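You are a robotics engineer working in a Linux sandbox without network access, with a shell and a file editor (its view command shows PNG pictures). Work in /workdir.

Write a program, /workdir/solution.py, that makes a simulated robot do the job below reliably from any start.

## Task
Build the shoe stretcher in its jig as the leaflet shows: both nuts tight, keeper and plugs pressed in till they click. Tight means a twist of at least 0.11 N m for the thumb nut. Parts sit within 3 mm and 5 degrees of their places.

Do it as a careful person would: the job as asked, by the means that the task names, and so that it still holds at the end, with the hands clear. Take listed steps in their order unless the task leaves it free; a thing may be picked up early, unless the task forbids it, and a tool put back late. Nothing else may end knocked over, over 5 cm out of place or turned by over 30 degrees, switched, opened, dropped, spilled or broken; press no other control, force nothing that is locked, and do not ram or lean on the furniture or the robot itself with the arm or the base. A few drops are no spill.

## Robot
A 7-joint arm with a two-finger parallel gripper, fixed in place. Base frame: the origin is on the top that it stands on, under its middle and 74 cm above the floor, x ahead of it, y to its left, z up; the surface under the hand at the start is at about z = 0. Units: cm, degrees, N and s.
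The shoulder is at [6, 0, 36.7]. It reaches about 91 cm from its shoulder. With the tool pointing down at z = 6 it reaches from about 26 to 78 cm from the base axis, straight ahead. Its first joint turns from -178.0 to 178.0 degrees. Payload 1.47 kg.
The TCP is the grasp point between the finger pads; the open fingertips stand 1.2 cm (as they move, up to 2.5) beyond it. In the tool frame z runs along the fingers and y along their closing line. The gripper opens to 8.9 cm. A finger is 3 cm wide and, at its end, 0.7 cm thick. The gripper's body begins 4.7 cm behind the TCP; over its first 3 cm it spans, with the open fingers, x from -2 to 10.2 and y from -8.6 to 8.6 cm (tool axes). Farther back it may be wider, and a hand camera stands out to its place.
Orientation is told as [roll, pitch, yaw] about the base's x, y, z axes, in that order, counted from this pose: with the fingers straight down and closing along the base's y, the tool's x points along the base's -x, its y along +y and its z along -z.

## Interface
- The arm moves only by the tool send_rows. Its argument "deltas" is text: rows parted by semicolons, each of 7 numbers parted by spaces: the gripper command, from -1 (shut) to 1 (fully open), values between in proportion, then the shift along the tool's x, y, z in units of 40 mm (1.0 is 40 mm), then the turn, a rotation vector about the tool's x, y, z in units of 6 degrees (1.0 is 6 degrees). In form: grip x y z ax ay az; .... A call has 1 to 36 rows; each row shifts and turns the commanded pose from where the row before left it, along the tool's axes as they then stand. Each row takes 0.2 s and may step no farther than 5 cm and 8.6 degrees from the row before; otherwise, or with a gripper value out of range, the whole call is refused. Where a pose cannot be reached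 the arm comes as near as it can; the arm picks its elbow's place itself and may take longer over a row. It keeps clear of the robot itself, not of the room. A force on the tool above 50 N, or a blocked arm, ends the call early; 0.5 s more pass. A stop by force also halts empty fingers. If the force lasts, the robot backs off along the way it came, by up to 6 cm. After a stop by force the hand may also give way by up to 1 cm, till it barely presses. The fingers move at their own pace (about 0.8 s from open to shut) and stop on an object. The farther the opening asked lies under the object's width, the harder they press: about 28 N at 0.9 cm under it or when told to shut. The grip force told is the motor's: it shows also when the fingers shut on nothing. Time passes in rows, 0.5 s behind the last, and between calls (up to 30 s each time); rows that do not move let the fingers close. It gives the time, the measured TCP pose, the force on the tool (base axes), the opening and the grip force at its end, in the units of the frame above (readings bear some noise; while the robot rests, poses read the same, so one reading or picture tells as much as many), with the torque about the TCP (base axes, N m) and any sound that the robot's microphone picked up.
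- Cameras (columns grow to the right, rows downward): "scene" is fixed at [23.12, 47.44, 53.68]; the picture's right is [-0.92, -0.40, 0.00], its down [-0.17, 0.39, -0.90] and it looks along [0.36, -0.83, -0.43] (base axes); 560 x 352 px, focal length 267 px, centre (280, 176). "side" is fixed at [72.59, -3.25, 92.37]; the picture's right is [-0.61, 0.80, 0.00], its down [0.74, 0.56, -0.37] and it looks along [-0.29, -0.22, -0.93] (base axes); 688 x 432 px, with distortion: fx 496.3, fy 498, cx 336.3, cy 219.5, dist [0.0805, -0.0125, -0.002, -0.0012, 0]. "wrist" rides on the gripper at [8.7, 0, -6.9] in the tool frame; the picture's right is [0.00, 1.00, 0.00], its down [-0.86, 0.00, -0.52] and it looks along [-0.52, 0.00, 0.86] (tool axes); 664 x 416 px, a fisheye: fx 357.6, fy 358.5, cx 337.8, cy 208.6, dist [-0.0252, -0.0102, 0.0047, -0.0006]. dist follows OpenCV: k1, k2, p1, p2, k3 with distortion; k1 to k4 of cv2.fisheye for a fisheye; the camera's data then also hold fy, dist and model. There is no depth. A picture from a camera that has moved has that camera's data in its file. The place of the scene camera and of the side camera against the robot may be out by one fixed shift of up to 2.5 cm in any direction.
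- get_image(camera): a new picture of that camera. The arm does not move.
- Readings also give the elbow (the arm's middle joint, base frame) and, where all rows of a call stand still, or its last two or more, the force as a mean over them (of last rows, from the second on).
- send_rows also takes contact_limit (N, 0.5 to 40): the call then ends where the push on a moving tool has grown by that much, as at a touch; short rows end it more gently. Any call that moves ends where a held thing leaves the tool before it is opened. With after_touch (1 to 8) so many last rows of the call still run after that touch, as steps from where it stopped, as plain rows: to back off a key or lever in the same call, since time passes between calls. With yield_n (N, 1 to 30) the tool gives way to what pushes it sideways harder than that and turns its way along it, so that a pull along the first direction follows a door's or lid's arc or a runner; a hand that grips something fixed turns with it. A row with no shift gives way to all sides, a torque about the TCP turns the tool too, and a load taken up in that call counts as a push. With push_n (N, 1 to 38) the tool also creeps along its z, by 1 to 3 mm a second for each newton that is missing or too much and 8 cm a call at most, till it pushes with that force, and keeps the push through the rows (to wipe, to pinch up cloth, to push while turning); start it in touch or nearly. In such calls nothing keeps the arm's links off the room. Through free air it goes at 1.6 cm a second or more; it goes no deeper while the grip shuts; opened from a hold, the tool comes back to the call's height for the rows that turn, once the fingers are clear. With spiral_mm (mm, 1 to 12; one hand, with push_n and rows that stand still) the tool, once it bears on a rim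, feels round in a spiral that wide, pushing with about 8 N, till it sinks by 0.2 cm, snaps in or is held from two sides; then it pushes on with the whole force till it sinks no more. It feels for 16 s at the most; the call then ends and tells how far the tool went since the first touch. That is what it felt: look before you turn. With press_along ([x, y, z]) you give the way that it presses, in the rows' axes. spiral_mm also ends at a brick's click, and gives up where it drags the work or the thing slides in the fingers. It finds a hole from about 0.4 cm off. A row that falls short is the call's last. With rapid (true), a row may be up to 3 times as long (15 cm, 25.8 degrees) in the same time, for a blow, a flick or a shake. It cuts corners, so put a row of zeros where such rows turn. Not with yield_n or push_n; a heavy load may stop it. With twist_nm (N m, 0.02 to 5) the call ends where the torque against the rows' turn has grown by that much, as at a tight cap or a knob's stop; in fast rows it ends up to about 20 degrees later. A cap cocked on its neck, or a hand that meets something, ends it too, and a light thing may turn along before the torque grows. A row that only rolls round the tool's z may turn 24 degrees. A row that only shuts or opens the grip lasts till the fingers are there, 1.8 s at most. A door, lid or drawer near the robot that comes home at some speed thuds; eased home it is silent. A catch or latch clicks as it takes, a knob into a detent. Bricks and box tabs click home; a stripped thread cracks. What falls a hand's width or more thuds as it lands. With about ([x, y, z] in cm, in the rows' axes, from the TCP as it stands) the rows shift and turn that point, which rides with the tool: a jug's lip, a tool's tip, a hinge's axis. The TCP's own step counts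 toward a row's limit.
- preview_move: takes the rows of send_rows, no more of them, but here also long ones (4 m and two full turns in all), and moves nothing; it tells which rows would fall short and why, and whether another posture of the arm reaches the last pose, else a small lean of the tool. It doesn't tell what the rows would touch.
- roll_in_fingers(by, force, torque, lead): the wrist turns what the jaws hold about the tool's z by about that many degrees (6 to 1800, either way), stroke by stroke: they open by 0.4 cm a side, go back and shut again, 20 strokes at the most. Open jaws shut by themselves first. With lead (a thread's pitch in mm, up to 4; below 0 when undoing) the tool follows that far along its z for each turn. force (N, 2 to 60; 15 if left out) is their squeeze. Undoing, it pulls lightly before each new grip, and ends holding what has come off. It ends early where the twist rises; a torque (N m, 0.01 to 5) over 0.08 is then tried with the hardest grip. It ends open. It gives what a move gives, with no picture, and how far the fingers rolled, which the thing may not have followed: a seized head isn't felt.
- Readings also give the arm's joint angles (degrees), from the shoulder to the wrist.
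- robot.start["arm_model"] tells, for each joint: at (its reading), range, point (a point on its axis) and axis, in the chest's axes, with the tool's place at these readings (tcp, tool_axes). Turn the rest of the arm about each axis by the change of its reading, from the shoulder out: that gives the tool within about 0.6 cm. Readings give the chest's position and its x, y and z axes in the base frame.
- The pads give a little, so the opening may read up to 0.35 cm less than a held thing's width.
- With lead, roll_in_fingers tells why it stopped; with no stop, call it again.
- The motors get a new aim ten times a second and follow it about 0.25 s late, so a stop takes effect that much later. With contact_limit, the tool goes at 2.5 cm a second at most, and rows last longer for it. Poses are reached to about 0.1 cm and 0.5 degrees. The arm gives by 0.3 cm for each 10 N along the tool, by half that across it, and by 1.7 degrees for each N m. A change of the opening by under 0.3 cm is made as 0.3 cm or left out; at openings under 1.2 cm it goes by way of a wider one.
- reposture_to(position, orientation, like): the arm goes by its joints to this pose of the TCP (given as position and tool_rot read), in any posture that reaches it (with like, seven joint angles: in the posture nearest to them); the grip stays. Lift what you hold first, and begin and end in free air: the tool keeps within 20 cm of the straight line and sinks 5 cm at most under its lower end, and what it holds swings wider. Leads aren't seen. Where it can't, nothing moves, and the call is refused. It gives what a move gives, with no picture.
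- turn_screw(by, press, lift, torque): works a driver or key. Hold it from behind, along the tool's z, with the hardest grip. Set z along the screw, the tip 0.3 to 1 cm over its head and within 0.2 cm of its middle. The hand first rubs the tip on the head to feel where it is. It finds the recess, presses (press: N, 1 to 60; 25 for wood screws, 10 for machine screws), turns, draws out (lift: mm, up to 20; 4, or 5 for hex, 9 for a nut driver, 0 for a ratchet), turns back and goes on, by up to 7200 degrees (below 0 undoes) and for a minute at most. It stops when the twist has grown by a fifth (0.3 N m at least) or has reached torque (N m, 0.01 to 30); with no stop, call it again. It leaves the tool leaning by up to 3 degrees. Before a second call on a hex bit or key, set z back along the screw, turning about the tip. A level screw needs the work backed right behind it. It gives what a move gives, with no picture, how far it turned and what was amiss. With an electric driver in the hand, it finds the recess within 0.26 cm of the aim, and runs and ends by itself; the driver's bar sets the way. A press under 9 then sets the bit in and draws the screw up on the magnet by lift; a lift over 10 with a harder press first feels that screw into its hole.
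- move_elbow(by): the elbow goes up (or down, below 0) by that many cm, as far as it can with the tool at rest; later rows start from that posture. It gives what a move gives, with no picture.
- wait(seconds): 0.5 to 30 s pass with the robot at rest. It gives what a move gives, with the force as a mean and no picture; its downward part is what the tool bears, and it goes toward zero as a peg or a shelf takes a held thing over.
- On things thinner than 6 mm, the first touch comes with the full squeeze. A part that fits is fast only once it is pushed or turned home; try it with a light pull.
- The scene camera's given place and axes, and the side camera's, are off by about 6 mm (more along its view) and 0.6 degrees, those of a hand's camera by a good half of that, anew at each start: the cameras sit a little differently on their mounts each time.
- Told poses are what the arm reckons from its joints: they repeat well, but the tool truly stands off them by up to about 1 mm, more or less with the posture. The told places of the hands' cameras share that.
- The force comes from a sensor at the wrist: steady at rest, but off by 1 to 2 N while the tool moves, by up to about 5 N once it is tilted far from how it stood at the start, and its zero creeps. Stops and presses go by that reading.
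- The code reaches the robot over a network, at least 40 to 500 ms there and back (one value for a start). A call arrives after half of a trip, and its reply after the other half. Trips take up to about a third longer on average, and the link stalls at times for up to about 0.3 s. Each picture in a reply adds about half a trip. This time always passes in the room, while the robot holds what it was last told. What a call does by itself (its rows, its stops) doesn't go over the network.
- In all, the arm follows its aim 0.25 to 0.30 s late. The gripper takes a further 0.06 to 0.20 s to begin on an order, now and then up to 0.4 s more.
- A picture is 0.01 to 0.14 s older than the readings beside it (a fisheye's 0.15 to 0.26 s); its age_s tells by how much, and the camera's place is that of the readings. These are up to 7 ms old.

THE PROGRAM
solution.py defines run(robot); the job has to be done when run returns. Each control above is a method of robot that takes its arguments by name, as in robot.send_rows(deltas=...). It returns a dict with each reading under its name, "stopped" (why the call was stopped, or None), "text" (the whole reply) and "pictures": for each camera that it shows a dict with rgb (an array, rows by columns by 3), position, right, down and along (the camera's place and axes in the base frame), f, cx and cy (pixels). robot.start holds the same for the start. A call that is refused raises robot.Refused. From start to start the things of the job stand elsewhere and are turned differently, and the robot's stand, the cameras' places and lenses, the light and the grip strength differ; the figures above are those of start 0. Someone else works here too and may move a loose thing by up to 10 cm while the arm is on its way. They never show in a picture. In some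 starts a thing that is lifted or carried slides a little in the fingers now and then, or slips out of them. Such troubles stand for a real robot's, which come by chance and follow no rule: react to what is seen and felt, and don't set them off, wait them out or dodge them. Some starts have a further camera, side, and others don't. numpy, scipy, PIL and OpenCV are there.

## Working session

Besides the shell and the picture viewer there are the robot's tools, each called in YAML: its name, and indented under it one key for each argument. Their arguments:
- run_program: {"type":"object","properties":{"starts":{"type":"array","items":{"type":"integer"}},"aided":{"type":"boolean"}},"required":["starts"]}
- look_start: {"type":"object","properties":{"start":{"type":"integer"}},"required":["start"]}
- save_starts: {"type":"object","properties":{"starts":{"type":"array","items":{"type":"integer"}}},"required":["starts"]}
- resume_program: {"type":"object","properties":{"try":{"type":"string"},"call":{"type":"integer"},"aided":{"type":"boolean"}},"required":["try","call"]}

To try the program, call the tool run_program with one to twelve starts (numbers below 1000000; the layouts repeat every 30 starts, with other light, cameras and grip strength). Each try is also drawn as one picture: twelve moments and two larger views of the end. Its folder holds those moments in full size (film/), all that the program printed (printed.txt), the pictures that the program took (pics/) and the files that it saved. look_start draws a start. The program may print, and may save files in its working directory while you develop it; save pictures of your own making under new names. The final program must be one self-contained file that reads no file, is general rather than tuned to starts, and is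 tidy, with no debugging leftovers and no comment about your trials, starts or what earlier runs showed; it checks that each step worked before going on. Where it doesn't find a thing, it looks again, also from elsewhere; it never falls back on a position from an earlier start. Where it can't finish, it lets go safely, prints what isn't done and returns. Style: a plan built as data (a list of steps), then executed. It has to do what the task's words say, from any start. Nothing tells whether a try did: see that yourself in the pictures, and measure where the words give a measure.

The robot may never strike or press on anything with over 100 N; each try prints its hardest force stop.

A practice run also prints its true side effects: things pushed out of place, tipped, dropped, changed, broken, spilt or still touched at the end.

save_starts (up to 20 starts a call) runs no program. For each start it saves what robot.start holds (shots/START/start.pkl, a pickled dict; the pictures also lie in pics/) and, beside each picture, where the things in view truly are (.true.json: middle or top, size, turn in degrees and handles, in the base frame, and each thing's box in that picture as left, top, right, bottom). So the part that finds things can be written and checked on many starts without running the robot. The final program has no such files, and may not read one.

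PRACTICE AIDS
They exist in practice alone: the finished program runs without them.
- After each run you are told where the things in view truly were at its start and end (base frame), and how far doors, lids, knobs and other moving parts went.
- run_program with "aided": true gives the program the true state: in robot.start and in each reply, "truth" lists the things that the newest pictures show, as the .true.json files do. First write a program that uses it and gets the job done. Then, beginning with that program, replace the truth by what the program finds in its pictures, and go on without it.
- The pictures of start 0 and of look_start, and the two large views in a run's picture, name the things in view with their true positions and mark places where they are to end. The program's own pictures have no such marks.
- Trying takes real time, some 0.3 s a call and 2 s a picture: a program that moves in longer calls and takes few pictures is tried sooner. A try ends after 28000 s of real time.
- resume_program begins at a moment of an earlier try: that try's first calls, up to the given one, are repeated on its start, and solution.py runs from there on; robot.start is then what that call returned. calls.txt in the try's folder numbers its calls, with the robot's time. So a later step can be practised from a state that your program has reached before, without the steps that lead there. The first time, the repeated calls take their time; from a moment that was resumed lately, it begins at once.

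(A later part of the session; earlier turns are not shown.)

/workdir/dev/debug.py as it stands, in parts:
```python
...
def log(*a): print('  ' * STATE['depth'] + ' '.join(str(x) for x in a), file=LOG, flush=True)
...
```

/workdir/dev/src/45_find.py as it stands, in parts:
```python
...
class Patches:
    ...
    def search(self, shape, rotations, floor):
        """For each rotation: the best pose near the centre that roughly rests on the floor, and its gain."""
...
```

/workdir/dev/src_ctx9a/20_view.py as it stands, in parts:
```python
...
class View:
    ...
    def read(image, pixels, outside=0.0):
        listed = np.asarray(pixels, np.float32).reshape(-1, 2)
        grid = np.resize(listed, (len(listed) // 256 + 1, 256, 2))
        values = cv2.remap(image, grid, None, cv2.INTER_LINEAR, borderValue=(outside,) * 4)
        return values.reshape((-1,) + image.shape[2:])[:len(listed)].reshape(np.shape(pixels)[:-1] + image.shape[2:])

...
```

```bash
cd /workdir/dev; cat src/60_grasp.py; grep -n "PLUG" -A8 src/35_shapes.py | head -70
```

```text
# ---------------------------------------------------------------- choosing a grasp

SLIDES = (0, -0.6, 0.6, -1.15, 1.15)
STEEPEST = rad(76)
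TABLE_CORNER = (-50, -35)  # in the jig's frame
HEADINGS = rad(np.arange(0, 360, 15))
NUDGE_WAYS = np.r_[HEADINGS, rad([end + bias for end in (0, 180) for bias in (-2.5, -1.5, -0.7, 0.7, 1.5, 2.5)])]
# The play of each open finger, the margin kept round the fingers, and what such a grasp costs.
PLAYS = ((0.7, 0.1, 0.0), (0.4, 0.1, 0.4), (0.24, 0.1, 1.0), (0.16, 0.1, 2.0), (1.3, 0.1, 2.5), (0.5, -0.03, 3.0), (0.2, -0.03, 4.0))


@dataclass
class Grasp:
    """The tool's poses, postures and openings where it takes a thing and where it lets go."""
    cost: float
    grip: Grip
    pick: np.ndarray
    q_pick: np.ndarray
    opening: float
    put: np.ndarray
    q_put: np.ndarray
    release: float
    drop: float


def pinches(grip, up):
    """Tool poses that take a grip, in the frame of a thing in which `up` is the vertical; and a cost for each."""
    if grip.around is None:
        closings = np.array([grip.across, -grip.across])
    else:
        level = np.cross(grip.around, up)
        first = unit(level) if np.linalg.norm(level) > 0.03 else Y
        closings = turn(rad(np.arange(0, 360, 15))[:, None] * grip.around) @ first
    closings = closings[abs(closings @ up) < 0.55]
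    y = np.repeat(closings, 72, 0)
    pitch = np.tile(rad(np.arange(0, 360, 5)), len(closings))[:, None]
    down = unit(y * y[:, 2:] - Z + 1e-6 * np.cross(y, X))
    z = np.cos(pitch) * down + np.sin(pitch) * np.cross(y, down)
    axes = np.stack([np.cross(y, z), y, z], -1)[z @ up < -0.3]
    offsets = np.array([(slide, 0, depth - tip_depth(grip.width)) for depth in grip.depths for slide in SLIDES])
    costs = np.array([1.2 * abs(slide) + 1.5 * abs(depth - grip.depths[0]) + 12 * max(0.1 - depth, 0) + grip.rough
                      for depth in grip.depths for slide in SLIDES])
    tools = pose(np.array(grip.centre) + offsets @ np.swapaxes(axes, 1, 2), axes[:, None])
    return tools.reshape(-1, 4, 4), np.tile(costs, len(axes))


def lean_cost(ups):
    """From the vertical in the tool's frame: grows as the tool leans, and faster as its closing line leaves the level."""
    return (np.arccos(np.clip(-ups[..., 2], -1, 1)) / rad(40)) ** 2 + (ups[..., 1] / 0.3) ** 2


def level_costs(poses, holds, width, lean):
    """For each hold: its least lean cost at one of a thing's poses; infinite if it leans too far or dips into the table."""
    rows = np.unique(poses[:, 2].round(3), axis=0)[:, None, None] @ holds
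    tips = np.c_[box((-1.5, 1.5), (-width / 2 - 0.7, width / 2 + 0.7), [tip_depth(width)]), np.ones(4)]
    free = ((rows[:, :, 0] @ tips.T).min(-1) > 0.12) & (rows[:, :, 0, 2] < -np.cos(lean))
    return np.where(free, lean_cost(rows[:, :, 0]), np.inf).min(0)


def widest_play(tools, grip, open_heights, shut_heights):
    """For each tool pose: the widest opening at which the fingers are free, and its cost, infinite if there is none."""
    openings, costs = np.zeros(len(tools)), np.full(len(tools), np.inf)
    left = np.flatnonzero(shut_heights.room(apply(tools, finger_points(grip.width + 0.5, grip.width + 0.4, -0.03))) > 0)
    for play, margin, cost in PLAYS:
        opening = max(grip.width + 2 * play, 1.3)
        free = np.minimum(open_heights.room(apply(tools[left], finger_points(opening, None, margin))),
                          shut_heights.room(apply(tools[left], finger_points(opening, grip.width + 0.4 - 3 * margin, margin)))) > margin + 0.03
        openings[left[free]], costs[left[free]] = opening, cost
        left = left[~free]
    return openings, costs


def arm_cost(chain, tools, width, heights):
    """For each tool pose: the posture, and its cost, infinite where the arm can't take it or meets something."""
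    q, reached = chain.solve(tools)
    reached &= chain.solve(shifted(tools, Z * 6.0), q, 8)[1]
    room = np.minimum(heights.room(apply(tools, body_points(width + 1.0)), True),
                      heights.room(link_points(chain.forward(q)[1]), True) - 0.5)
    costs = np.maximum(2 - room, 0) + 2 * np.maximum(abs(q[:, 6]) - rad(140), 0) + 8 * np.maximum(q[:, 3] - rad(155), 0)
    return q, np.where(reached & (room > 0.4), costs, np.inf)


def choose_grasp(chain, heights, thing, goals, rough=False, drop=0.0, lean=STEEPEST, via=()):
    """The best grasp that takes a thing to one of the goal poses, among `heights` that leave the thing out; or None.

    The hand may let go `drop` above the goal and lean by up to `lean` there; it has to be free for the motions `via` from there.
    """
    best, whole = None, heights.plus(thing.pieces())
    for grip in (grip for grip in thing.shape.grips if rough or not grip.rough):
        holds, costs = pinches(grip, thing.pose[2, :3])
        costs = (costs + 0.6 * level_costs(thing.pose[None], holds, grip.width, STEEPEST)
                 + (0.6 if rough else 2.0) * level_costs(goals, holds, grip.width, lean))
        order, rest = np.argsort(costs)[:np.isfinite(costs).sum()], heights.plus(thing.pieces(grip.pieces))
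        for first in range(0, len(order), 150):
            batch = order[first:first + 150]
            if best and costs[batch[0]] > best.cost:
                break
            picks = thing.pose @ holds[batch]
            openings, total = widest_play(picks, grip, whole, rest)
            free = np.flatnonzero(np.isfinite(total))
            if not len(free):
                continue
            q, strain = arm_cost(chain, picks[free], grip.width, whole)
            total = total[free] + costs[batch[free]] + strain
            for k in np.argsort(total):
                if total[k] < (best.cost if best else np.inf):
                    puts = goals @ holds[batch[free[k]]]
                    leaning = lean_cost(puts[:, 2])
                    puts = puts[leaning < leaning.min() + 0.3]
                    releases, extra = widest_play(shifted(puts, Z * drop), grip, heights, heights)
                    fit_in = np.flatnonzero(np.isfinite(extra))
                    if not len(fit_in):
                        continue
                    q_put, strain = arm_cost(chain, puts[fit_in], grip.width, heights)
                    strain += sum(arm_cost(chain, motion @ puts[fit_in], grip.width, heights)[1] for motion in via)
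                    extra = 0.5 * extra[fit_in] + strain + 0.05 * abs(q_put - q[k]).sum(1)
                    m = extra.argmin()
                    if total[k] + extra[m] < (best.cost if best else np.inf):
                        best = Grasp(total[k] + extra[m], grip, picks[free[k]], q[k], openings[free[k]],
                                     puts[fit_in[m]], q_put[m], releases[fit_in[m]], drop)
    return best


def choose_push(chain, heights, point, along):
    """The pose and posture in which the shut fingertips press down on a point, lying along a line if they can."""
    yaw, pitch, roll = (v.ravel() for v in np.meshgrid(HEADINGS, rad([0, -15, 15, -30, 30]), rad([0, -12, 12, -24, 24])))
    axes = hand_axes(yaw, pitch, roll)
    tips = np.c_[1.5 * np.sign(-axes[:, 2, 0].round(3)), 0.7 * np.sign(-axes[:, 2, 1].round(3)), np.full(len(yaw), tip_depth(0))]
    tools = pose(point - (axes @ tips[..., None])[..., 0], axes)
    q, costs = arm_cost(chain, tools, 0.0, heights)
    costs += 3 * abs(pitch) + 2 * abs(roll) + 0.3 * abs(axes[:, :, 1] @ along) + 0.1 * abs(q[:, 6])
    costs[heights.room(apply(tools, finger_points(0))) < 0.15] = np.inf
    if not np.isfinite(costs.min()):
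        raise Trouble('no way to press')
    return tools[costs.argmin()], q[costs.argmin()]


def choose_nudge(chain, heights, thing, ahead):
    """How the shut fingertips can slide a hemmed-in small thing into the open: tool pose, posture and shift; or None."""
    body = thing.middle + 0.7 * (apply(thing.pose, thing.shape.points) - thing.middle)
    floor, top = np.percentile(apply(thing.pose, thing.shape.points)[:, 2], (0, 100))
    fingers = finger_points(0, margin=0.05)

    def hemmed(point):
        around = point * (1, 1, 0) + np.r_[ring(1.8, floor + 0.4), ring(2.8, floor + 0.4), ring(5.5, floor + 8)]
        return (around[:, 2] < heights.at(around)).mean()

    pushes = [(3 * hemmed(thing.middle + length * way) + 0.03 * length, length, way)
              for way in turn((ahead + NUDGE_WAYS)[:, None] * Z)[:, :, 0] for length in (3, 5, 8, 12, 16, 20, 25, 32)
              if heights.room(np.concatenate([body + s * way for s in np.arange(0.5, length + 1, 0.5)])) > 0]
    for cost, length, way in sorted(pushes, key=lambda push: push[0]):
        if cost - 0.03 * length > 3 * hemmed(thing.middle) - 0.4:
            continue
        yaw, pitch, roll = (v.ravel() for v in np.meshgrid(math.atan2(way[1], way[0]) + HEADINGS[::6],
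                                                           rad([0, -20, 20, -40, 40]), rad([0, -15, 15, -30, 30, -45, 45])))
        axes = hand_axes(yaw, pitch, roll)
        points = fingers @ np.swapaxes(axes, 1, 2)
        rise = points[..., 2] - points[..., 2].min(1, keepdims=True)
        tips = (points * (rise < 0.6)[..., None]).sum(1) / (rise < 0.6).sum(1)[:, None]
        front = np.where(rise < 2.0, (points - tips[:, None]) @ way, 0).max(1)
        behind = ((thing.middle - body) @ way).max() / 0.7 + 0.4
        tools = pose((thing.middle - tips - (front + behind)[:, None] * way) * (1, 1, 0)
                     + Z * (floor + 0.25 - points[..., 2].min(1, keepdims=True)), axes)
        costs = abs(pitch) + abs(roll) + 0.3 * abs(axes[:, :, 0] @ way)
        offsets = box([0], (0, -0.3, 0.3, -0.6, 0.6), (0, 0.2 * min(top - floor, 1.5))) @ np.array([way, np.cross(Z, way), Z])
        tools = shifted(tools, offsets[:, None]).reshape(-1, 4, 4)
        shift, costs = (length + 0.4) * way, (costs + np.linalg.norm(offsets, axis=1)[:, None]).ravel()
        for share in np.linspace(0, 1, 2 * length):
            free = heights.room(apply(shifted(tools, share * shift), fingers)) > 0.1
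            tools, costs = tools[free], costs[free]
        for share in (1, 0.75, 0.5, 0.25, 0) if len(tools) else ():
            q, strain = arm_cost(chain, shifted(tools, share * shift), -1.0, heights)
            costs += strain / 5
        if np.isfinite(costs).any():
            return tools[costs.argmin()], q[costs.argmin()], shift
    return None


def equivalents(shape, T):
    """All poses in which a shape fills the same place as at T."""
    spins = [flat(0, 0, 0, yaw) for yaw in rad(np.arange(0, 360, 15))] if shape.round else [np.eye(4)]
    return np.array([T @ spin @ flip for spin in spins for flip in shape.alike])


def nearest_like(shape, seat, T):
    """Of the poses in which a shape fills the seat, the one that is turned least from T."""
    poses = [seat @ flip for flip in shape.alike]
    if shape.round:
        poses = [P @ flat(0, 0, 0, yaw_of(inv(P) @ T)) for P in poses]
    return min(poses, key=lambda P: gap(P, T)[1])


def resting(shape, attitude, yaws):
    """Poses in which a shape rests on the plane z = 0 with its centre over the origin."""
    rotations = turn(yaws[:, None] * Z) @ attitude
    return pose(-(rotations @ shape.centre) * (1, 1, 0) - Z * (shape.points @ attitude[2]).min(), rotations)


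def lay_bys(bench, thing, attitude, shoulder):
    """Poses on free stretches of the table, within easy reach, where a thing can wait."""
    heights = bench.heights(thing)
    heights.add(apply(bench.jig, box((-22, 19), (-8, 8), [1])))
    room = Heights(cells=cv2.distanceTransform(np.uint8(heights.cells < 0.05), cv2.DIST_L2, 5) * Heights.CELL)
    edge = thing.shape.size + 3
    spots = box(np.arange(TABLE_CORNER[0] + edge, 42, 2.0), np.arange(TABLE_CORNER[1] + edge, 20, 2.0), [0])
    spots, to_edge = apply(bench.jig, spots), (spots[:, :2] - TABLE_CORNER).min(1)
    radius = np.linalg.norm((spots - shoulder)[:, :2], axis=1)
    usual = (0.12 * np.maximum(abs(radius - 50) - 6, 0) + 0.2 * np.maximum(22 - to_edge, 0)
             + 0.02 * np.linalg.norm(spots - thing.middle, axis=1))
    goals = []
    for T in resting(thing.shape, attitude, rad(np.arange(0, 360, 30))):
        free = room.at(spots[:, None] + apply(T, thing.shape.points[::3])).min(1)
        costs = np.where((free > 2.0) & (radius > 30) & (radius < 68), usual + 0.35 * np.maximum(7 - free, 0), np.inf)
        order = np.argsort(costs)[:60]
        goals += [shifted(T, spots[k]) for k in order[thinned(spots[order], 6.0)[:3]] if np.isfinite(costs[k])]
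    return np.array([like for goal in goals for like in equivalents(thing.shape, goal)])


149:PLUG = Shape('plug', [(turned((0.93, 0.93), (0.92, 1.66), (0.66, 1.9), (0.05, 2.0)), 'black'),
150-                      (turned((0.28, 0.93), (0.28, 0.3), (0.15, 0), count=10), 'black')], (0, 0, 1.35),
151-             creases=[ring(0.93, 0.93, 20), ring(0.92, 1.66, 20)], rests=(0, 51, 93, 143, 171, 180), lays=(0, 51, 91, 100), round=True,
152-             grips=[Grip((0, 0, 1.3), 1.86, (0, 1), around=Z, depths=(0.5, 0.3, 0.18, 0, -0.15))])
153-SPACER, KNURLED_NUT, SLEEVE = (Shape(name, [(turned((radius, 0), (radius, top)), colour)], (0, 0, top / 2), round=True)
154-                               for name, radius, top, colour in [('spacer', 1.35, 1.35, 'brass'), ('knurled nut', 1.7, 1.4, 'black'),
155-                                                                 ('sleeve', 2.8, 5.0, 'red')])
156-BOARD = Shape('parts board', [(box((-21.75, 21.75), (-6.75, 6.75), (0.75, 0.8)), 'wood')]
157-              + [(box(x, y, (0.8, top)), None) for x, y, top in [
```

```bash
cd /workdir/dev; grep -H "passed its limit\|blocked" ../runs/02[4-9]_*/log.txt ../runs/030_start5[16]/log.txt | cut -c9-260; ./sm 030_start56 030_start51
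```

```text
029_start45/log.txt:    #405 send_rows {} p[22.4, 32.74, 4.18] q[ 73  29  -6 131  -7  38 -15] F[1.4, 2.7, 4.9] M[-0.03, 0.14, -0.05] w0.00 stopped in row 1: the force on the tool passed its limit at 50 N (the readings are from after the stop) 
030_start51/log.txt:    #247 send_rows {'contact_limit': 3.0} p[36.07, -1.26, 6.61] q[ 12  12 -13 158  -5  13 -38] F[-0.5, 0.5, 0.7] M[-0.12, 0.0, 0.03] w1.80 stopped in row 12: the force on the tool passed its limit at 50 N (the readings are from afte
030_start56/log.txt:    #693 send_rows {} p[38.2, -0.12, 8.35] q[  0   8   0 159  -1  10  47] F[0.0, -0.7, 1.4] M[0.07, -0.03, -0.02] w0.00 stopped in row 2: the force on the tool passed its limit at 50 N (the readings are from after the stop) 
030_start56/log.txt:  #756 send_rows {} p[37.09, 0.13, 8.27] q[-26  12  33 155 102   1  39] F[1.1, -0.2, 3.8] M[-0.19, -0.01, -0.04] w1.85 stopped in row 6: the force on the tool passed its limit at 56 N (the readings are from after the stop) 
== 030_start56
Ltoe#18: ASIDE(spindle t6) T-0.01 l5/5 HAND[0.03, -0.04, 0.25] t0 T0.19 | chk [-0.06, 0.13, -0.03] a0.76
Rtoe#59: l20/20 !!a part slipped out of the fingers 
Rtoe#77: l20/20 T0.09 | chk [0.02, 0.06, 0.0] a0.88
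heel block#99: l25/25 T0.00 | chk [0.08, 0.14, -0.02] a0.99
spindle#121: l0/0 HAND[-0.14, -0.17, -0.3] t0 T0.58 SP[0.13, -0.04, -0.42] | chk [0.05, -0.0, -0.12] a0.63
keeper#146: ASIDE(keeper t180) T0.58 l70/20 T0.56 29N noclick 0.10 PRESS T0.29 14N* | chk [-0.03, -0.03, -0.1] a0.94
toe link#214: !!the fingers missed the toe link 
toe link#231: !!the fingers do not come down round the toe link 
toe link#249: !!the fingers do not come down round the toe link 
toe link#264: ASIDE(link t0) T-0.03 !!the fingers missed the toe link 
toe link#300: l0/0 T0.00 | chk [-0.02, -0.04, -0.01] a0.54
Lnut#323: l5/5 T0.45 r720 r720 r720 r33! r1! | chk [0.04, 0.01, 0.01] a0.77
Rnut#362: l15/15 T1.15>1.15 T1.17>1.16 T0.55 r720 r720 r720 r1! r1! | chk [-0.02, 0.02, -0.08] a0.75
LinstepP#413: l5/5 T0.75>0.50 @[0.07, 0.01] 11N* | chk [-0.03, -0.01, -0.07] a0.92
RinstepP#448: l5/5 T0.81>0.61 @[-0.01, 0.04] 14N* | chk [-0.02, 0.0, -0.13] a0.98
LfrontP#483: ASIDE(plug t171) T- l11/20 HAND[0.13, 0.24, -0.24] t111 T0.74>0.74 T0.74>0.73 T0.75>0.74 T0.72>0.71 T0.75>0.75 T0.70>0.70 T0.74>0.73 T0.71>0.71 T0.73>0.73 T0.74>0.71 T0.73>0.72 T0.73>0.73 HAND[0.16, 0.3, -0.28] t112 T0.70>0.69 T0.71>0.71 T0.68>0.67 T0.70>0.69 T0.71>0.70 T0.68>0.68 T0.68>0.68 T0.69>0.68 T0.68>0.68 T0.67>0.67 T0.61 @[-0.25, 0.13] 30N noclick 0.03 PRESS T0.95 FORCE50#693 43N noclick 1.12 !!
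LfrontP#700: PRESS T0.81 45N noclick 0.74 !!the left front plug is not home | chk [0.19, -0.16, 0.46] a0.58
LfrontP#724: l15/15 T1.12>1.00 FORCE56#756 @[-0.78, 0.04] -24N noclick 0.65 !!the left front plug does not enter its holes T- 
LfrontP#774: ASIDE(plug t180) T0.09 ASIDE(plug t93) T-0.03 l68/25 !!a part slipped out of the fingers 
LfrontP#839: l36/15 HAND[0.01, -0.03, -0.1] t3 T0.62>0.56 @[-0.03, -0.07] 30N noclick 0.06 PRESS T0.51 8N* | chk [-0.1, 0.02, -0.04] a0.91
RfrontP#886: !!the fingers missed the plug 
RfrontP#906: l41/10 HAND[-0.13, 0.09, -0.38] t130 T0.71>0.70 T0.69>0.67 T0.67>0.66 T0.69>0.68 T0.67>0.66 T0.67>0.66 T0.69>0.68 T0.68>0.68 T0.62 @[-0.1, -0.26] 30N noclick 0.12 PRESS T0.91 43N noclick 1.10 !!the right front plug is not home | chk [-0.96, 0.07, 0.34] a0.78
RfrontP#1008: ASIDE(plug t171) T-0.13 ASIDE(plug t93) T0.64 l15/15 T0.76>0.57 @[0.1, 0.02] 20N noclick -0.08 PRESS T0.35 12N* | chk [-0.01, -0.04, -0.06] a0.89
end calls 1091 views 168 clock 2485 cpu 181
== 030_start51
Ltoe#19: ASIDE(plug t0) T0.02 ASIDE(plug t0) T-0.04 l10/10 T0.09 | chk [0.07, -0.02, -0.06] a0.72
Rtoe#82: l10/10 T0.02 | chk [0.23, -0.03, 0.04] a0.74
heel block#106: ASIDE(block t0) T-0.03 ASIDE(spindle t1) T-0.05 l30/30 T0.38 SP[0.15, -0.04, 0.07] | chk [0.08, 0.14, 0.03] a0.91
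spindle#172: l29/28 HAND[-0.06, -0.05, -0.02] t13 T0.68 SP[0.01, -0.03, 0.06] | chk [0.01, -0.01, -0.04] a0.60
keeper#199: l30/30 HAND[0.05, -0.06, -0.09] t3 T0.17 1N noclick -0.21 PRESS T0.24 15N* | chk [0.03, 0.05, -0.06] a0.88
toe link#231: l5/5 FORCE50#247 T0.48 | chk [0.11, -0.03, 0.05] a0.48
Lnut#258: l5/5 T1.09>0.50 r720 r720 r720 r1! r1! | chk [-0.04, 0.04, -0.03] a0.67
Rnut#299: l5/5 T1.09>0.59 r720 r720 r720 r1! r1! | chk [-0.04, -0.03, -0.03] a0.64
LinstepP#340: l15/15 T0.89>0.60 @[-0.02, 0.06] 15N noclick -0.12 PRESS T0.15 11N* | chk [-0.0, 0.04, -0.03] a0.81
RinstepP#386: l20/20 T0.84>0.60 @[0.05, 0.05] 17N noclick -0.16 PRESS T0.18 10N* | chk [0.04, 0.04, -0.04] a0.82
LfrontP#431: l10/10 HAND[-0.0, -0.13, -0.07] t3 T0.83>0.65 @[0.11, -0.04] 24N noclick -0.16 PRESS T0.14 12N* | chk [0.08, -0.02, 0.01] a0.77
RfrontP#477: l15/15 T0.82>0.63 @[0.02, 0.0] 12N* | chk [0.03, -0.14, 0.02] a0.79
end calls 513 views 94 clock 1602 cpu 322
```

```bash
cd /workdir/dev; n=$(grep -n "> do " ../runs/030_start53/log.txt | sed -n 12p | cut -d: -f1); tail -n +$n ../runs/030_start53/log.txt | cut -c1-230 | grep -v "choose_grasp None\|reposture\|  view " | head -130
```

```text
> do  right front plug [call 445, t 1221]
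  > inspect  <plug [-14.72  -6.4    1.64] y149.6 t51.0 s0.64> [call 445, t 1221]
  < inspect False <plug [-14.72  -6.4    1.64] y149.6 t51.0 s0.64> TRUE heel block d[-2.62 -6.01 -1.23] dyaw 149.6 tilt 0
  > inspect  <plug [12.58  5.38  1.82] y114.7 t51.0 s0.49> [call 451, t 1238]
  < inspect True <plug [13.13  7.37  2.  ] y-178.1 t179.8 s0.66> TRUE bunion plug d[0.09 0.09 0.  ] dyaw -80.0 tilt 171
  > put_aside  <plug [13.13  7.37  2.  ] y-178.1 t179.8 s0.66>  [call 457, t 1249]
    < choose_grasp <grasp c3.60 w1.9 open 3.3/3.3 lean 20/20 q[  37.   39.    0.  118.   58.   19. -110.]>
    > take  <plug [13.13  7.37  2.  ] y-178.1 t179.8 s0.66>  [call 457, t 1249]
      fit plug (v94) moved [-0.04 -0.05  0.  ] [ 0.  0. -0.] agreed 0.36 -> [13.09  7.32  2.  ] y-178.1 t179.8 T bunion plug d[0.05 0.04 0.  ] dyaw -80.0 tilt 171
      #462 send_rows {'contact_limit': 6} p[47.06, 32.13, 3.29] q[  0  45  30 123 -12   8 -58] F[0.1, -0.4, 1.0] M[-0.06, 0.0, 0.04] w3.29  
    > set_down    3.26 [call 464, t 1261]
      #468 send_rows {'contact_limit': 4} p[60.41, 12.1, 3.3] q[ 12  42   0 112  53  18 -98] F[-0.3, -0.5, 1.5] M[-0.07, 0.02, 0.06] w1.83 stopped in row 9: TOUCH 
      touch True [-0.07 -0.03  0.28]
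  > inspect  <plug [ 26.28 -12.68   2.02] y149.9 t179.7 s0.66> [call 470, t 1273]
  < inspect True <plug [ 26.21 -12.91   1.98] y-109.7 t170.9 s0.78> TRUE bunion plug d[ 0.04  0.06 -0.  ] dyaw 20.4 tilt 171
  > put_aside  <plug [ 26.21 -12.91   1.98] y-109.7 t170.9 s0.78>  [call 477, t 1287]
    < choose_grasp <grasp c5.22 w1.9 open 3.3/3.3 lean 6/74 q[ 15.  48.  -0. 100.  -8.  36. -48.]>
    > take  <plug [ 26.21 -12.91   1.98] y-109.7 t170.9 s0.78>  [call 477, t 1287]
      fit plug (v97) moved [ 0.03 -0.08  0.01] [-0.    0.01  0.01] agreed 0.76 -> [ 26.24 -12.99   1.99] y-109.7 t170.9 T bunion plug d[ 0.07 -0.02  0.  ] dyaw 20.4 tilt 171
      #482 send_rows {'contact_limit': 6} p[60.84, 13.01, 2.87] q[ 10  47   5  99 -14  37 -44] F[-0.5, -0.1, 1.6] M[0.0, -0.09, 0.05] w3.29  
    > set_down    3.26 [call 484, t 1298]
      #487 send_rows {'contact_limit': 4} p[60.31, 13.95, 2.98] q[ 49  97 -42  37 -11  97 127] F[-1.8, 0.3, 2.7] M[0.24, -0.01, 0.29] w1.89 stopped in row 8: TOUCH 
      touch True [-0.01  0.1   0.55]
  > inspect  <plug [ 26.34 -11.17   1.22] y85.9 t91.3 s0.78> [call 489, t 1314]
  < inspect True <plug [ 26.51 -10.98   1.01] y90.5 t93.0 s0.83> TRUE bunion plug d[-0.    0.14 -0.04] dyaw 79.6 tilt 93
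  < choose_grasp <grasp c11.54 w1.9 open 2.9/3.3 lean 68/25 q[ -12.   65.    0.   86.   68.   77. -151.]>
  > take  <plug [ 26.51 -10.98   1.01] y90.5 t93.0 s0.83>  [call 499, t 1337]
    fit plug (v100) moved [0.15 0.02 0.  ] [-0.    0.   -0.04] agreed 0.89 -> [ 26.66 -10.96   1.01] y90.5 t93.0 T bunion plug d[ 0.15  0.16 -0.04] dyaw 79.5 tilt 93
    #504 send_rows {'contact_limit': 6} p[60.69, 9.96, 2.54] q[ -43   76   40   89   27   54 -133] F[0.2, -0.3, 0.8] M[-0.17, 0.01, 0.1] w2.85  
  > insert  right front plug [call 506, t 1352]
    fit plug (v101) moved [-0.02 -0.01  0.03] [ 0.   -0.03 -0.  ] agreed 0.86 -> [ 8.73 -2.63  5.77] y-164.7 t0.6 
    fit plug (v101) moved [-0.18 -0.05 -0.03] [-0.25  0.91  0.  ] agreed 0.88 -> [ 8.55 -2.68  5.71] y-164.7 t0.4 
    in hand  TRUE bunion plug d[-0.01 -0.02 -0.03] dyaw -12.6 tilt 1
    fit toe half (v101) moved [-0.07 -0.07  0.07] [ 0.   -0.   -0.04] agreed 1.00 -> [ 6.6  -2.8   1.27] y0.0 t0.0 T toe half d[-0.13 -0.09  0.02] dyaw 0.1 tilt 0
    #511 send_rows {'contact_limit': 3.0} p[44.45, 22.31, 7.26] q[ 22  37   5 107   2  59  11] F[-1.1, 0.2, 2.4] M[-0.05, -0.18, 0.06] w1.80 stopped in row 6: TOUCH 
    touch True [0.05 0.05 1.02]
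    leaned 9 N [0.08 0.05 0.58]
  pushed 28 N clicked False over floor 0.11
  > press  right front plug <plug [ 8.81 -2.67  3.6 ] y-164.8 t0.3 s0.83> [call 527, t 1386]
    #530 send_rows {'contact_limit': 3.0} p[42.76, 21.83, 8.41] q[ 15  21  13 137 -13  22 -49] F[-0.1, -0.4, 1.2] M[0.01, -0.02, 0.03] w0.00 stopped in row 9: TOUCH 
    touch True [-0.02 -0.01  1.23]
    pushed 38 N clicked False over floor 0.45
  < press False
  > check  right front plug [call 546, t 1422]
    fit toe half (v102, v103) moved [0. 0. 0.] [0. 0. 0.] agreed 0.00 -> [ 6.6 -2.8  1.2] y0.0 t0.0 T toe half d[-0.13  0.01 -0.05] dyaw 0.1 tilt 0
    fit plug (v102, v103) moved [-0.87 -0.67  0.31] [-2.7  -2.01 -1.08] agreed 0.86 -> [ 7.95 -3.43  3.42] y-165.8 t3.4 T bunion plug d[-0.02  0.03 -0.58] dyaw 167.2 tilt 180
    fit toe half (v102, v103, v104, v105) moved [0. 0. 0.] [0. 0. 0.] agreed 0.00 -> [ 6.6 -2.8  1.2] y0.0 t0.0 T toe half d[-0.13  0.01 -0.05] dyaw 0.1 tilt 0
    fit plug (v102, v103, v104, v105) moved [-0.85 -0.66  0.35] [-1.68 -5.03  3.11] agreed 0.82 -> [ 8.03 -3.4   3.46] y-161.5 t5.3 T bunion plug d[ 0.02  0.04 -0.55] dyaw 171.5 tilt 180
    TROUBLE the right front plug is not home
  TROUBLE the right front plug is not home
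> recover  [call 555, t 1438]
> do  right front plug [call 566, t 1477]
  notice_small + <plug [-15.38  -6.54   1.64] y138.2 t51.0 s0.52>  TRUE heel block d[-3.19 -6.02 -1.24] dyaw 138.2 tilt 0
  notice_small + <plug [ 8.59 -3.27  6.05] y32.8 t92.9 s0.65>  TRUE bunion plug d[-0.18 -0.39  0.99] dyaw 5.9 tilt 180
  > inspect  <plug [ 8.59 -3.27  6.05] y32.8 t92.9 s0.65> [call 576, t 1510]
  < inspect True <plug [ 6.81 -3.55  5.41] y179.8 t114.6 s0.65> TRUE bunion plug d[-0.22  0.02 -0.01] dyaw 152.9 tilt 180
  > put_aside  <plug [ 6.81 -3.55  5.41] y179.8 t114.6 s0.65>  [call 582, t 1523]
    < choose_grasp <grasp c4.79 w1.9 open 3.3/3.3 lean 56/10 q[18. 59.  0. 80. 19. 95. -1.]>
    < choose_grasp <grasp c12.03 w1.9 open 2.9/2.9 lean 19/35 q[ 16.  67.   0.  61.   5.  71. 153.]>
    < choose_grasp <grasp c6.98 w1.9 open 2.7/3.3 lean 23/30 q[ 17.  72.   0.  50.   2.  81. 154.]>
    < choose_grasp <grasp c4.82 w1.9 open 3.3/3.3 lean 56/10 q[18. 59.  0. 80. 19. 95. -1.]>
    < choose_grasp <grasp c5.52 w1.9 open 3.3/3.3 lean 16/35 q[ 22.  61.  -0.  73. -11.  60. 149.]>
    < choose_grasp <grasp c3.72 w1.9 open 3.3/3.3 lean 26/25 q[ 24.  69.  -0.  58. -15.  75. 151.]>
    < choose_grasp <grasp c4.83 w1.9 open 3.3/3.3 lean 56/10 q[18. 59.  0. 80. 19. 95. -1.]>
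    < choose_grasp <grasp c5.88 w1.9 open 3.3/3.3 lean 16/35 q[16. 64.  0. 65.  5. 66. 13.]>
    < choose_grasp <grasp c4.25 w1.9 open 3.3/3.3 lean 26/25 q[15. 78.  0. 40.  6. 87. 13.]>
    < choose_grasp <grasp c4.83 w1.9 open 3.3/3.3 lean 56/10 q[18. 59.  0. 80. 19. 95. -1.]>
    < choose_grasp <grasp c3.01 w1.9 open 3.3/3.3 lean 51/0 q[ 36.  76.  -0.  52. -39.  88. 141.]>
    < choose_grasp <grasp c2.21 w1.9 open 3.3/3.3 lean 36/15 q[ 32.  63.  -0.  72. -32.  69. 140.]>
    < choose_grasp <grasp c4.84 w1.9 open 3.3/3.3 lean 56/10 q[18. 59.  0. 80. 19. 95. -1.]>
    < choose_grasp <grasp c2.94 w1.9 open 3.3/3.3 lean 51/0 q[ 40.  62.  -0.  82. -57.  65. 140.]>
    < choose_grasp <grasp c2.18 w1.9 open 3.3/3.3 lean 36/15 q[ 35.  55.  -0.  89. -48.  52. 131.]>
    < choose_grasp <grasp c4.84 w1.9 open 3.3/3.3 lean 56/10 q[18. 59.  0. 80. 19. 95. -1.]>
    < choose_grasp <grasp c5.40 w1.9 open 3.3/3.3 lean 16/35 q[  13.   60.    0.   75.   13.   58. -145.]>
    < choose_grasp <grasp c2.53 w1.9 open 3.3/3.3 lean 36/15 q[   8.   82.    0.   36.   21.   92. -147.]>
    < choose_grasp <grasp c4.84 w1.9 open 3.3/3.3 lean 56/10 q[18. 59.  0. 80. 19. 95. -1.]>
    < choose_grasp <grasp c3.03 w1.9 open 3.3/3.3 lean 51/0 q[   2.   56.    0.   93.   68.   57. -142.]>
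    < choose_grasp <grasp c2.20 w1.9 open 3.3/3.3 lean 36/15 q[   7.   51.    0.   97.   58.   44. -130.]>
    > take  <plug [ 6.81 -3.55  5.41] y179.8 t114.6 s0.65>  [call 582, t 1523]
      fit plug (v117) moved [-0.01 -0.    0.  ] [-0.    0.   -0.01] agreed 0.37 -> [ 6.81 -3.55  5.41] y179.8 t114.6 T bunion plug d[-0.22  0.02 -0.01] dyaw 152.8 tilt 180
      #587 send_rows {'contact_limit': 6} p[43.2, 20.68, 7.08] q[16 58  1 80 18 95  0] F[-1.0, 0.1, 1.8] M[-0.12, -0.33, 0.03] w3.29  
    > set_down    3.26 [call 589, t 1539]
      #592 send_rows {'contact_limit': 4} p[61.02, 22.43, 3.18] q[  5  50  15  97  -5  31 -97] F[-1.1, -0.3, 2.2] M[-0.09, -0.13, 0.02] w1.92 stopped in row 9: TOUCH 
      touch True [ 0.1  -0.03  0.37]
  > inspect  <plug [26.96 -1.55  0.28] y96.6 t51.0 s0.65> [call 594, t 1552]
  < inspect True <plug [26.29  0.85  2.  ] y173.8 t179.9 s0.85> TRUE bunion plug d[-0.04  0.07  0.  ] dyaw 37.8 tilt 180
  > put_aside  <plug [26.29  0.85  2.  ] y173.8 t179.9 s0.85>  [call 600, t 1566]
    < choose_grasp <grasp c7.83 w1.9 open 3.3/3.3 lean 70/19 q[   2.   82.    0.   54.   61.   90. -140.]>
    > take  <plug [26.29  0.85  2.  ] y173.8 t179.9 s0.85>  [call 600, t 1566]
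      fit plug (v120) moved [0.11 0.11 0.  ] [-0.  0. -0.] agreed 0.72 -> [26.41  0.96  2.  ] y173.8 t179.9 T bunion plug d[0.07 0.18 0.  ] dyaw 37.8 tilt 180
      #606 send_rows {'contact_limit': 6} p[61.28, 23.58, 2.7] q[ -12   85   29   55   31   78 -130] F[-0.4, -1.0, 1.0] M[-0.17, -0.12, -0.06] w3.19  
    > set_down    3.26 [call 608, t 1588]
      #611 send_rows {'contact_limit': 4} p[68.29, 11.81, 3.08] q[ 12  81 -10  33  13  84   5] F[-1.3, -0.3, 2.2] M[-0.08, -0.24, 0.02] w1.83 stopped in row 9: TOUCH 
      touch True [-0.05 -0.08  0.27]
  > inspect  <plug [ 33.71 -12.72   0.94] y89.5 t91.1 s0.85> [call 613, t 1604]
  < inspect True <plug [ 33.82 -12.52   1.01] y-6.2 t93.0 s0.89> TRUE bunion plug d[ 0.11  0.11 -0.04] dyaw -71.2 tilt 93
  > put_aside  <plug [ 33.82 -12.52   1.01] y-6.2 t93.0 s0.89>  [call 618, t 1613]
    < choose_grasp <grasp c6.46 w1.9 open 3.3/3.3 lean 18/75 q[  10.   47.   -0.  107.  -32.    9. -133.]>
    < choose_grasp <grasp c1.11 w1.9 open 3.3/3.3 lean 0/0 q[17. 50. -0. 95. -0. 36. 32.]>
    < choose_grasp <grasp c0.81 w1.9 open 3.3/3.3 lean 0/0 q[17. 50. -0. 94. -0. 35. 32.]>
    > take  <plug [ 33.82 -12.52   1.01] y-6.2 t93.0 s0.89>  [call 618, t 1613]
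      fit plug (v123) moved [-0.13 -0.01 -0.02] [ 0. -0.  0.] agreed 0.86 -> [ 33.7  -12.53   0.99] y-6.2 t93.0 T bunion plug d[-0.02  0.11 -0.07] dyaw -71.2 tilt 93
      #623 send_rows {'contact_limit': 6} p[64.99, 12.34, 3.13] q[   6   47    3  106  -40   11 -126] F[-0.6, -0.4, 1.0] M[0.0, -0.05, 0.05] w3.32  
    > set_down    3.26 [call 625, t 1637]
      #628 send_rows {'contact_limit': 4} p[62.92, 15.73, 3.25] q[ -24   86   33   58   30   79 -131] F[-0.7, -0.5, 1.4] M[-0.25, -0.11, -0.06] w1.80 stopped in row 7: TOUCH 
      touch True [0.   0.03 0.97]
  > inspect  <plug [28.37 -6.58  0.67] y104.6 t0.2 s0.89> [call 630, t 1652]
    notice_small + <plug [27.1  -3.85  0.04] y14.1 t51.0 s0.70>  TRUE bunion plug d[-0.07  0.06 -0.33] dyaw 91.2 tilt 180
  < inspect False <plug [28.37 -6.58  0.67] y104.6 t0.2 s0.89> TRUE bunion plug d[ 0.44 -2.86  0.67] dyaw -178.4 tilt 180
  notice_small + <plug [6.66 6.48 2.57] y93.7 t93.0 s0.61>  TRUE toe half d[-0.01  2.89 -0.88] dyaw 93.7 tilt 0
  notice_small + <plug [-13.82   3.88   1.64] y150.1 t51.0 s0.56>  TRUE heel block d[-1.73  4.26 -1.23] dyaw 150.2 tilt 0
  > inspect  <plug [27.1  -3.85  0.04] y14.1 t51.0 s0.70> [call 641, t 1677]
  < inspect True <plug [27.93 -3.72  2.  ] y-178.4 t179.9 s0.87> TRUE bunion plug d[0.01 0.01 0.  ] dyaw -101.4 tilt 180
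  > put_aside  <plug [27.93 -3.72  2.  ] y-178.4 t179.9 s0.87>  [call 647, t 1691]
    < choose_grasp <grasp c7.91 w1.9 open 3.3/3.3 lean 70/19 q[  -3.   78.    0.   60.   63.   87. -142.]>
    > take  <plug [27.93 -3.72  2.  ] y-178.4 t179.9 s0.87>  [call 647, t 1691]
      fit plug (v129) moved [0.04 0.22 0.01] [-0.  0. -0.] agreed 0.70 -> [27.97 -3.5   2.01] y-178.4 t179.9 T bunion plug d[0.04 0.23 0.01] dyaw -101.4 tilt 180
      #652 send_rows {'contact_limit': 6} p[62.53, 18.95, 2.7] q[ -34   97   60   64   -5   69 -115] F[-0.7, -0.5, 1.2] M[-0.22, -0.12, -0.08] w3.19  
    > set_down    3.26 [call 654, t 1706]
      #658 send_rows {'contact_limit': 4} p[61.23, 25.57, 2.98] q[ 47  71 -33  62  23  70 -41] F[-1.9, -0.4, 1.8] M[0.01, -0.29, 0.09] w1.89 stopped in row 9: TOUCH 
      touch True [-0.1  -0.04  0.17]
  > inspect  <plug [26.93  0.48  0.81] y149.4 t90.7 s0.87> [call 660, t 1722]
  < inspect True <plug [26.38  0.83  1.01] y62.9 t93.2 s0.91> TRUE bunion plug d[0.09 0.07 0.06] dyaw -92.1 tilt 93
  < choose_grasp <grasp c12.83 w1.9 open 2.9/3.3 lean 68/25 q[   7.   53.    0.  113.  119.   61. -167.]>
  > take  <plug [26.38  0.83  1.01] y62.9 t93.2 s0.91>  [call 667, t 1733]
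    fit plug (v132) moved [-0.08  0.02 -0.  ] [ 0.    0.   -0.02] agreed 0.90 -> [26.3   0.85  1.01] y62.9 t93.2 T bunion plug d[0.01 0.09 0.06] dyaw -92.1 tilt 93
    #672 send_rows {'contact_limit': 6} p[58.67, 22.15, 2.51] q[ -19   58   27  111  107   41 -175] F[-0.2, -0.4, 1.1] M[-0.18, 0.03, 0.05] w2.88  
  > insert  right front plug [call 674, t 1748]
    #675 send_rows {} p[43.84, 22.71, 12.61] q[ 22  29   0 112  17  62   7] F[-1.1, 0.1, 1.5] M[-0.09, -0.29, 0.02] w0.00 stopped in row 27: the held thing left the tool 
    TROUBLE a part slipped out of the fingers
```

```bash
cd /workdir/dev; cat > t_aside.py <<'E'
import re,glob,collections
rows=[]
for f in sorted(glob.glob('/workdir/runs/02[2-9]_*/log.txt')+glob.glob('/workdir/runs/03*/log.txt')):
    L=open(f).read().splitlines()
    for i,l in enumerate(L):
        m=re.match(r'\s*> put_aside\s+<(plug|thumb nut|keeper|nut) .*? t([\d.]+) ',l)
        if not m: continue
        t0=float(m[2]); touch=z=None; goal=None; after=None; q=None; lean=None
        for k in range(i+1,min(i+80,len(L))):
            s=L[k]
            if touch is None and ('> put_aside' in s or '> do' in s or 'TROUBLE' in s or '> nudge' in s): break
            mm=re.search(r'lean (\d+)/(\d+)',s)
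            if mm and lean is None: lean=(int(mm[1]),int(mm[2]))
            mm=re.search(r"contact_limit': 4} p\[.*?, .*?, (.*?)\] q(\[.*?\])",s)
            if mm: z=float(mm[1]); q=mm[2]
            mm=re.match(r'\s*touch (\w+) \[(.*)\]',s)
            if mm and touch is None: touch=float(mm[2].split()[2])-.25
            mm=re.match(r'\s*> inspect\s+<.*? t([\d.]+) ',s)
            if mm and touch is not None and goal is None: goal=float(mm[1])
            mm=re.search(r'< inspect (\w+).*TRUE (.*?) d\[.*tilt (\d+)',s)
            if mm and goal is not None: after=(mm[1][0],int(mm[3])); break
        if touch is not None: rows.append((m[1],round(t0),round(goal or -1),lean,round(touch,2),z,after,f.split('/')[-2]))
for r in sorted(rows,key=lambda r:(r[0],r[1]//12,r[2])): print(*r)
E
python t_aside.py | awk '{print}' | cut -c1-80
```

```text
keeper 0 -1 (5, 5) 0.01 3.1 ('T', 0) 025_start21
keeper 49 -1 (19, 30) 0.03 3.13 ('T', 0) 022_start12
keeper 90 0 (20, 70) 0.19 2.83 ('T', 0) 023_start3
keeper 90 0 (20, 70) 0.07 2.71 ('T', 0) 023_start6
keeper 90 0 (20, 70) 0.0 2.64 ('T', 0) 024_start14
keeper 90 0 (20, 70) 0.11 2.75 ('T', 0) 024_start22
keeper 90 0 (15, 75) 0.06 2.52 ('T', 0) 024_start3
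keeper 90 0 (15, 75) 0.74 3.2 ('T', 0) 029_start44
keeper 90 0 (20, 70) 0.03 2.67 ('T', 0) 029_start52
keeper 90 52 (20, 17) 0.03 2.94 ('T', 51) 025_start25
keeper 90 53 (5, 32) 0.04 3.1 ('T', 51) 022_start12
keeper 180 90 (15, 75) 0.58 3.17 ('T', 90) 030_start56
keeper 180 100 (5, 75) 0.55 3.19 ('T', 90) 029_start44
keeper 180 100 (5, 75) 0.48 3.12 ('T', 90) 029_start52
keeper 180 108 (0, 72) 0.46 2.74 ('T', 90) 023_start6
keeper 180 108 (5, 67) 0.0 2.97 ('T', 90) 024_start14
keeper 180 108 (0, 72) 0.43 2.71 ('T', 90) 024_start22
plug 0 -1 (20, 20) 0.02 3.5 ('T', 0) 029_start21
plug 0 0 (0, 0) 0.02 3.32 ('T', 0) 022_start2
plug 0 0 (0, 0) 0.09 3.39 ('T', 0) 022_start5
plug 0 0 (0, 0) -0.06 3.24 ('T', 0) 022_start7
plug 0 0 (0, 0) -0.01 3.29 ('T', 0) 023_start5
plug 0 0 (0, 0) -0.1 3.2 ('T', 0) 024_start16
plug 0 0 (15, 15) -0.05 3.37 ('T', 0) 024_start21
plug 0 0 (0, 0) 0.05 3.35 ('T', 0) 025_start16
plug 0 0 (15, 15) 0.0 3.42 ('T', 0) 025_start21
plug 0 0 (0, 0) -0.09 3.21 ('T', 0) 028_start32
plug 0 0 (0, 0) -0.1 3.2 ('T', 0) 028_start35
plug 0 0 (15, 15) 0.0 3.42 ('T', 0) 029_start21
plug 0 1 (0, 0) 0.05 3.35 ('T', 0) 022_start11
plug 0 1 (0, 0) -0.03 3.27 ('T', 0) 022_start12
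plug 0 1 (0, 0) 0.0 3.3 ('T', 0) 023_start13
plug 0 1 (0, 0) 0.01 3.31 ('T', 0) 023_start2
plug 0 1 (0, 0) -0.02 3.28 ('T', 0) 024_start18
plug 0 1 (0, 0) 0.05 3.35 ('T', 0) 026_start16
plug 0 1 (0, 0) 0.0 3.3 ('T', 0) 028_start31
plug 0 1 (0, 0) -0.01 3.29 ('T', 0) 028_start37
plug 0 1 (0, 0) 0.04 3.34 ('T', 0) 029_start45
plug 0 1 (0, 0) -0.02 3.28 ('T', 0) 029_start46
plug 0 1 (0, 0) -0.11 3.19 ('T', 0) 029_start48
plug 0 1 (0, 0) 0.01 3.31 ('T', 0) 030_start45
plug 0 1 (15, 15) -0.04 3.38 ('T', 0) 030_start51
plug 0 51 (10, 10) -0.01 3.26 ('T', 0) 022_start12
plug 0 51 (10, 10) 0.03 3.3 ('T', 0) 023_start5
plug 0 51 (20, 20) 0.0 3.48 ('T', 0) 026_start21
plug 0 51 (10, 10) -0.01 3.26 ('T', 0) 028_start35
plug 0 51 (20, 20) 0.02 3.5 ('T', 0) 030_start51
plug 0 143 (0, 0) 0.0 3.3 ('T', 0) 023_start13
plug 0 171 (20, 20) -0.04 3.44 ('T', 0) 024_start21
plug 51 51 (6, 6) 0.03 3.36 ('T', 50) 023_start8
plug 93 0 (18, 75) 0.12 2.65 ('T', 0) 023_start3
plug 93 0 (18, 75) 0.62 3.15 ('F', 180) 024_start15
plug 93 0 (18, 75) 0.65 3.18 ('T', 0) 024_start23
plug 93 0 (69, 25) -0.06 3.02 ('T', 0) 025_start28
plug 93 0 (69, 25) -0.15 2.93 ('T', 0) 026_start21
plug 93 0 (18, 75) 0.66 3.19 ('T', 0) 029_start50
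plug 93 0 (18, 75) 0.62 3.15 ('F', 180) 030_start45
plug 93 0 (18, 75) 0.64 3.17 ('T', 49) 030_start45
plug 93 0 (18, 75) 0.72 3.25 ('F', 180) 030_start53
plug 93 0 (18, 75) 0.82 3.35 ('F', 180) 030_start54
plug 93 0 (18, 75) 0.73 3.26 ('T', 67) 030_start54
plug 93 0 (18, 75) 0.64 3.17 ('T', 0) 030_start56
plug 93 0 (18, 75) 0.73 3.26 ('F', 1) 030_start58
plug 93 51 (18, 24) 0.06 3.21 ('T', 50) 022_start7
plug 93 51 (38, 4) 0.06 2.93 ('T', 50) 022_start8
plug 95 51 (40, 6) 0.04 3.11 ('T', 50) 023_start8
plug 93 51 (8, 34) -0.02 3.31 ('T', 50) 024_start15
plug 93 51 (18, 75) 0.68 3.21 ('T', 0) 026_start21
plug 93 51 (28, 14) -0.04 2.91 ('T', 50) 029_start44
plug 93 51 (8, 34) 0.13 3.25 ('T', 50) 029_start49
plug 93 51 (23, 19) -0.09 3.06 ('T', 50) 030_start50
plug 93 51 (18, 24) -0.02 3.06 ('T', 50) 030_start58
plug 93 51 (23, 19) -0.06 3.09 ('T', 50) 030_start58
plug 93 52 (32, 74) 0.2 2.95 ('T', 50) 023_start8
plug 93 93 (3, 3) 0.26 3.58 ('T', 50) 024_start20
plug 93 93 (43, 1) -0.03 3.6 ('T', 93) 030_start56
plug 98 0 (23, 75) 0.59 3.16 ('T', 49) 024_start20
plug 115 51 (56, 10) 0.12 3.18 ('T', 180) 030_start53
plug 143 0 (2, 54) 0.12 3.27 ('T', 0) 024_start20
plug 143 0 (3, 49) 0.04 3.36 ('T', 0) 030_start50
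plug 143 1 (3, 49) 0.03 3.35 ('T', 0) 029_start50
plug 143 51 (8, 8) 0.06 3.4 ('T', 50) 022_start8
plug 171 91 (7, 74) 0.36 3.04 ('T', 93) 023_start3
plug 171 91 (6, 74) 0.06 2.74 ('T', 93) 023_start6
plug 171 91 (71, 9) -0.22 2.82 ('T', 93) 024_start23
plug 171 91 (7, 74) 0.35 3.03 ('T', 93) 024_start3
plug 171 91 (64, 19) -0.16 2.9 ('T', 93) 024_start3
plug 171 91 (7, 74) 0.02 2.7 ('T', 93) 025_start28
plug 171 91 (6, 74) 0.29 2.97 ('T', 93) 026_start21
plug 171 91 (6, 74) 0.3 2.98 ('T', 93) 030_start53
plug 171 91 (29, 54) -0.13 2.84 ('T', 93) 030_start56
plug 171 91 (6, 74) 0.38 3.05 ('T', 93) 030_start58
plug 171 91 (6, 74) 0.44 3.12 ('T', 180) 030_start58
plug 171 91 (6, 74) 0.4 3.08 ('T', 93) 030_start58
plug 171 93 (7, 74) 0.4 3.04 ('T', 93) 023_start6
plug 171 100 (51, 20) -0.15 2.92 ('T', 93) 029_start26
plug 171 100 (52, 20) -0.07 3.0 ('T', 93) 030_start56
plug 171 171 (6, 74) 0.39 3.07 ('T', 171) 025_start28
plug 171 171 (7, 7) -0.05 3.41 ('T', 180) 025_start28
plug 171 171 (49, 33) 0.03 3.45 ('T', 171) 030_start58
plug 180 -1 (20, 69) -0.05 2.39 ('T', 0) 023_start8
plug 180 51 (15, 74) -0.03 2.74 ('T', 0) 025_start28
plug 180 51 (70, 19) -0.16 2.9 ('F', 0) 026_start21
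plug 180 90 (70, 19) -0.16 2.9 ('T', 93) 029_start49
plug 180 91 (15, 74) 0.3 3.07 ('T', 93) 023_start6
plug 180 91 (70, 19) -0.17 2.89 ('T', 93) 023_start6
plug 180 91 (70, 19) -0.03 3.03 ('T', 93) 024_start15
plug 180 91 (70, 19) -0.17 2.89 ('T', 93) 024_start24
plug 180 91 (70, 19) -0.08 2.98 ('T', 93) 025_start28
plug 180 91 (70, 19) -0.16 2.9 ('T', 93) 026_start21
plug 180 91 (70, 19) -0.12 2.94 ('T', 93) 029_start50
plug 180 91 (70, 19) -0.03 3.03 ('T', 93) 030_start45
plug 180 91 (70, 19) -0.02 3.04 ('T', 93) 030_start50
plug 180 91 (70, 19) -0.13 2.93 ('T', 93) 030_start50
plug 180 91 (70, 19) 0.02 3.08 ('T', 93) 030_start53
plug 180 91 (70, 19) -0.08 2.98 ('T', 93) 030_start53
plug 180 91 (70, 19) -0.13 2.93 ('T', 93) 030_start54
plug 180 91 (70, 19) 0.09 3.15 ('T', 93) 030_start56
plug 180 91 (70, 19) 0.0 3.06 ('T', 93) 030_start58
plug 180 93 (70, 19) -0.07 2.99 ('F', 3) 024_start15
plug 180 100 (70, 10) -0.17 2.77 ('T', 93) 022_start7
plug 180 100 (5, 75) 0.45 3.1 ('T', 93) 022_start8
plug 180 143 (25, 64) 0.06 2.9 ('T', 50) 025_start27
plug 180 180 (15, 15) 0.05 3.46 ('T', 180) 025_start28
plug 180 180 (10, 10) -0.03 3.15 ('T', 171) 026_start21
plug 180 180 (20, 20) 0.03 3.3 ('T', 171) 030_start53
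thumb nut 0 0 (55, 55) -0.01 2.87 ('T', 0) 023_start13
thumb nut 90 0 (15, 75) 0.87 3.13 ('T', 0) 025_start28
```

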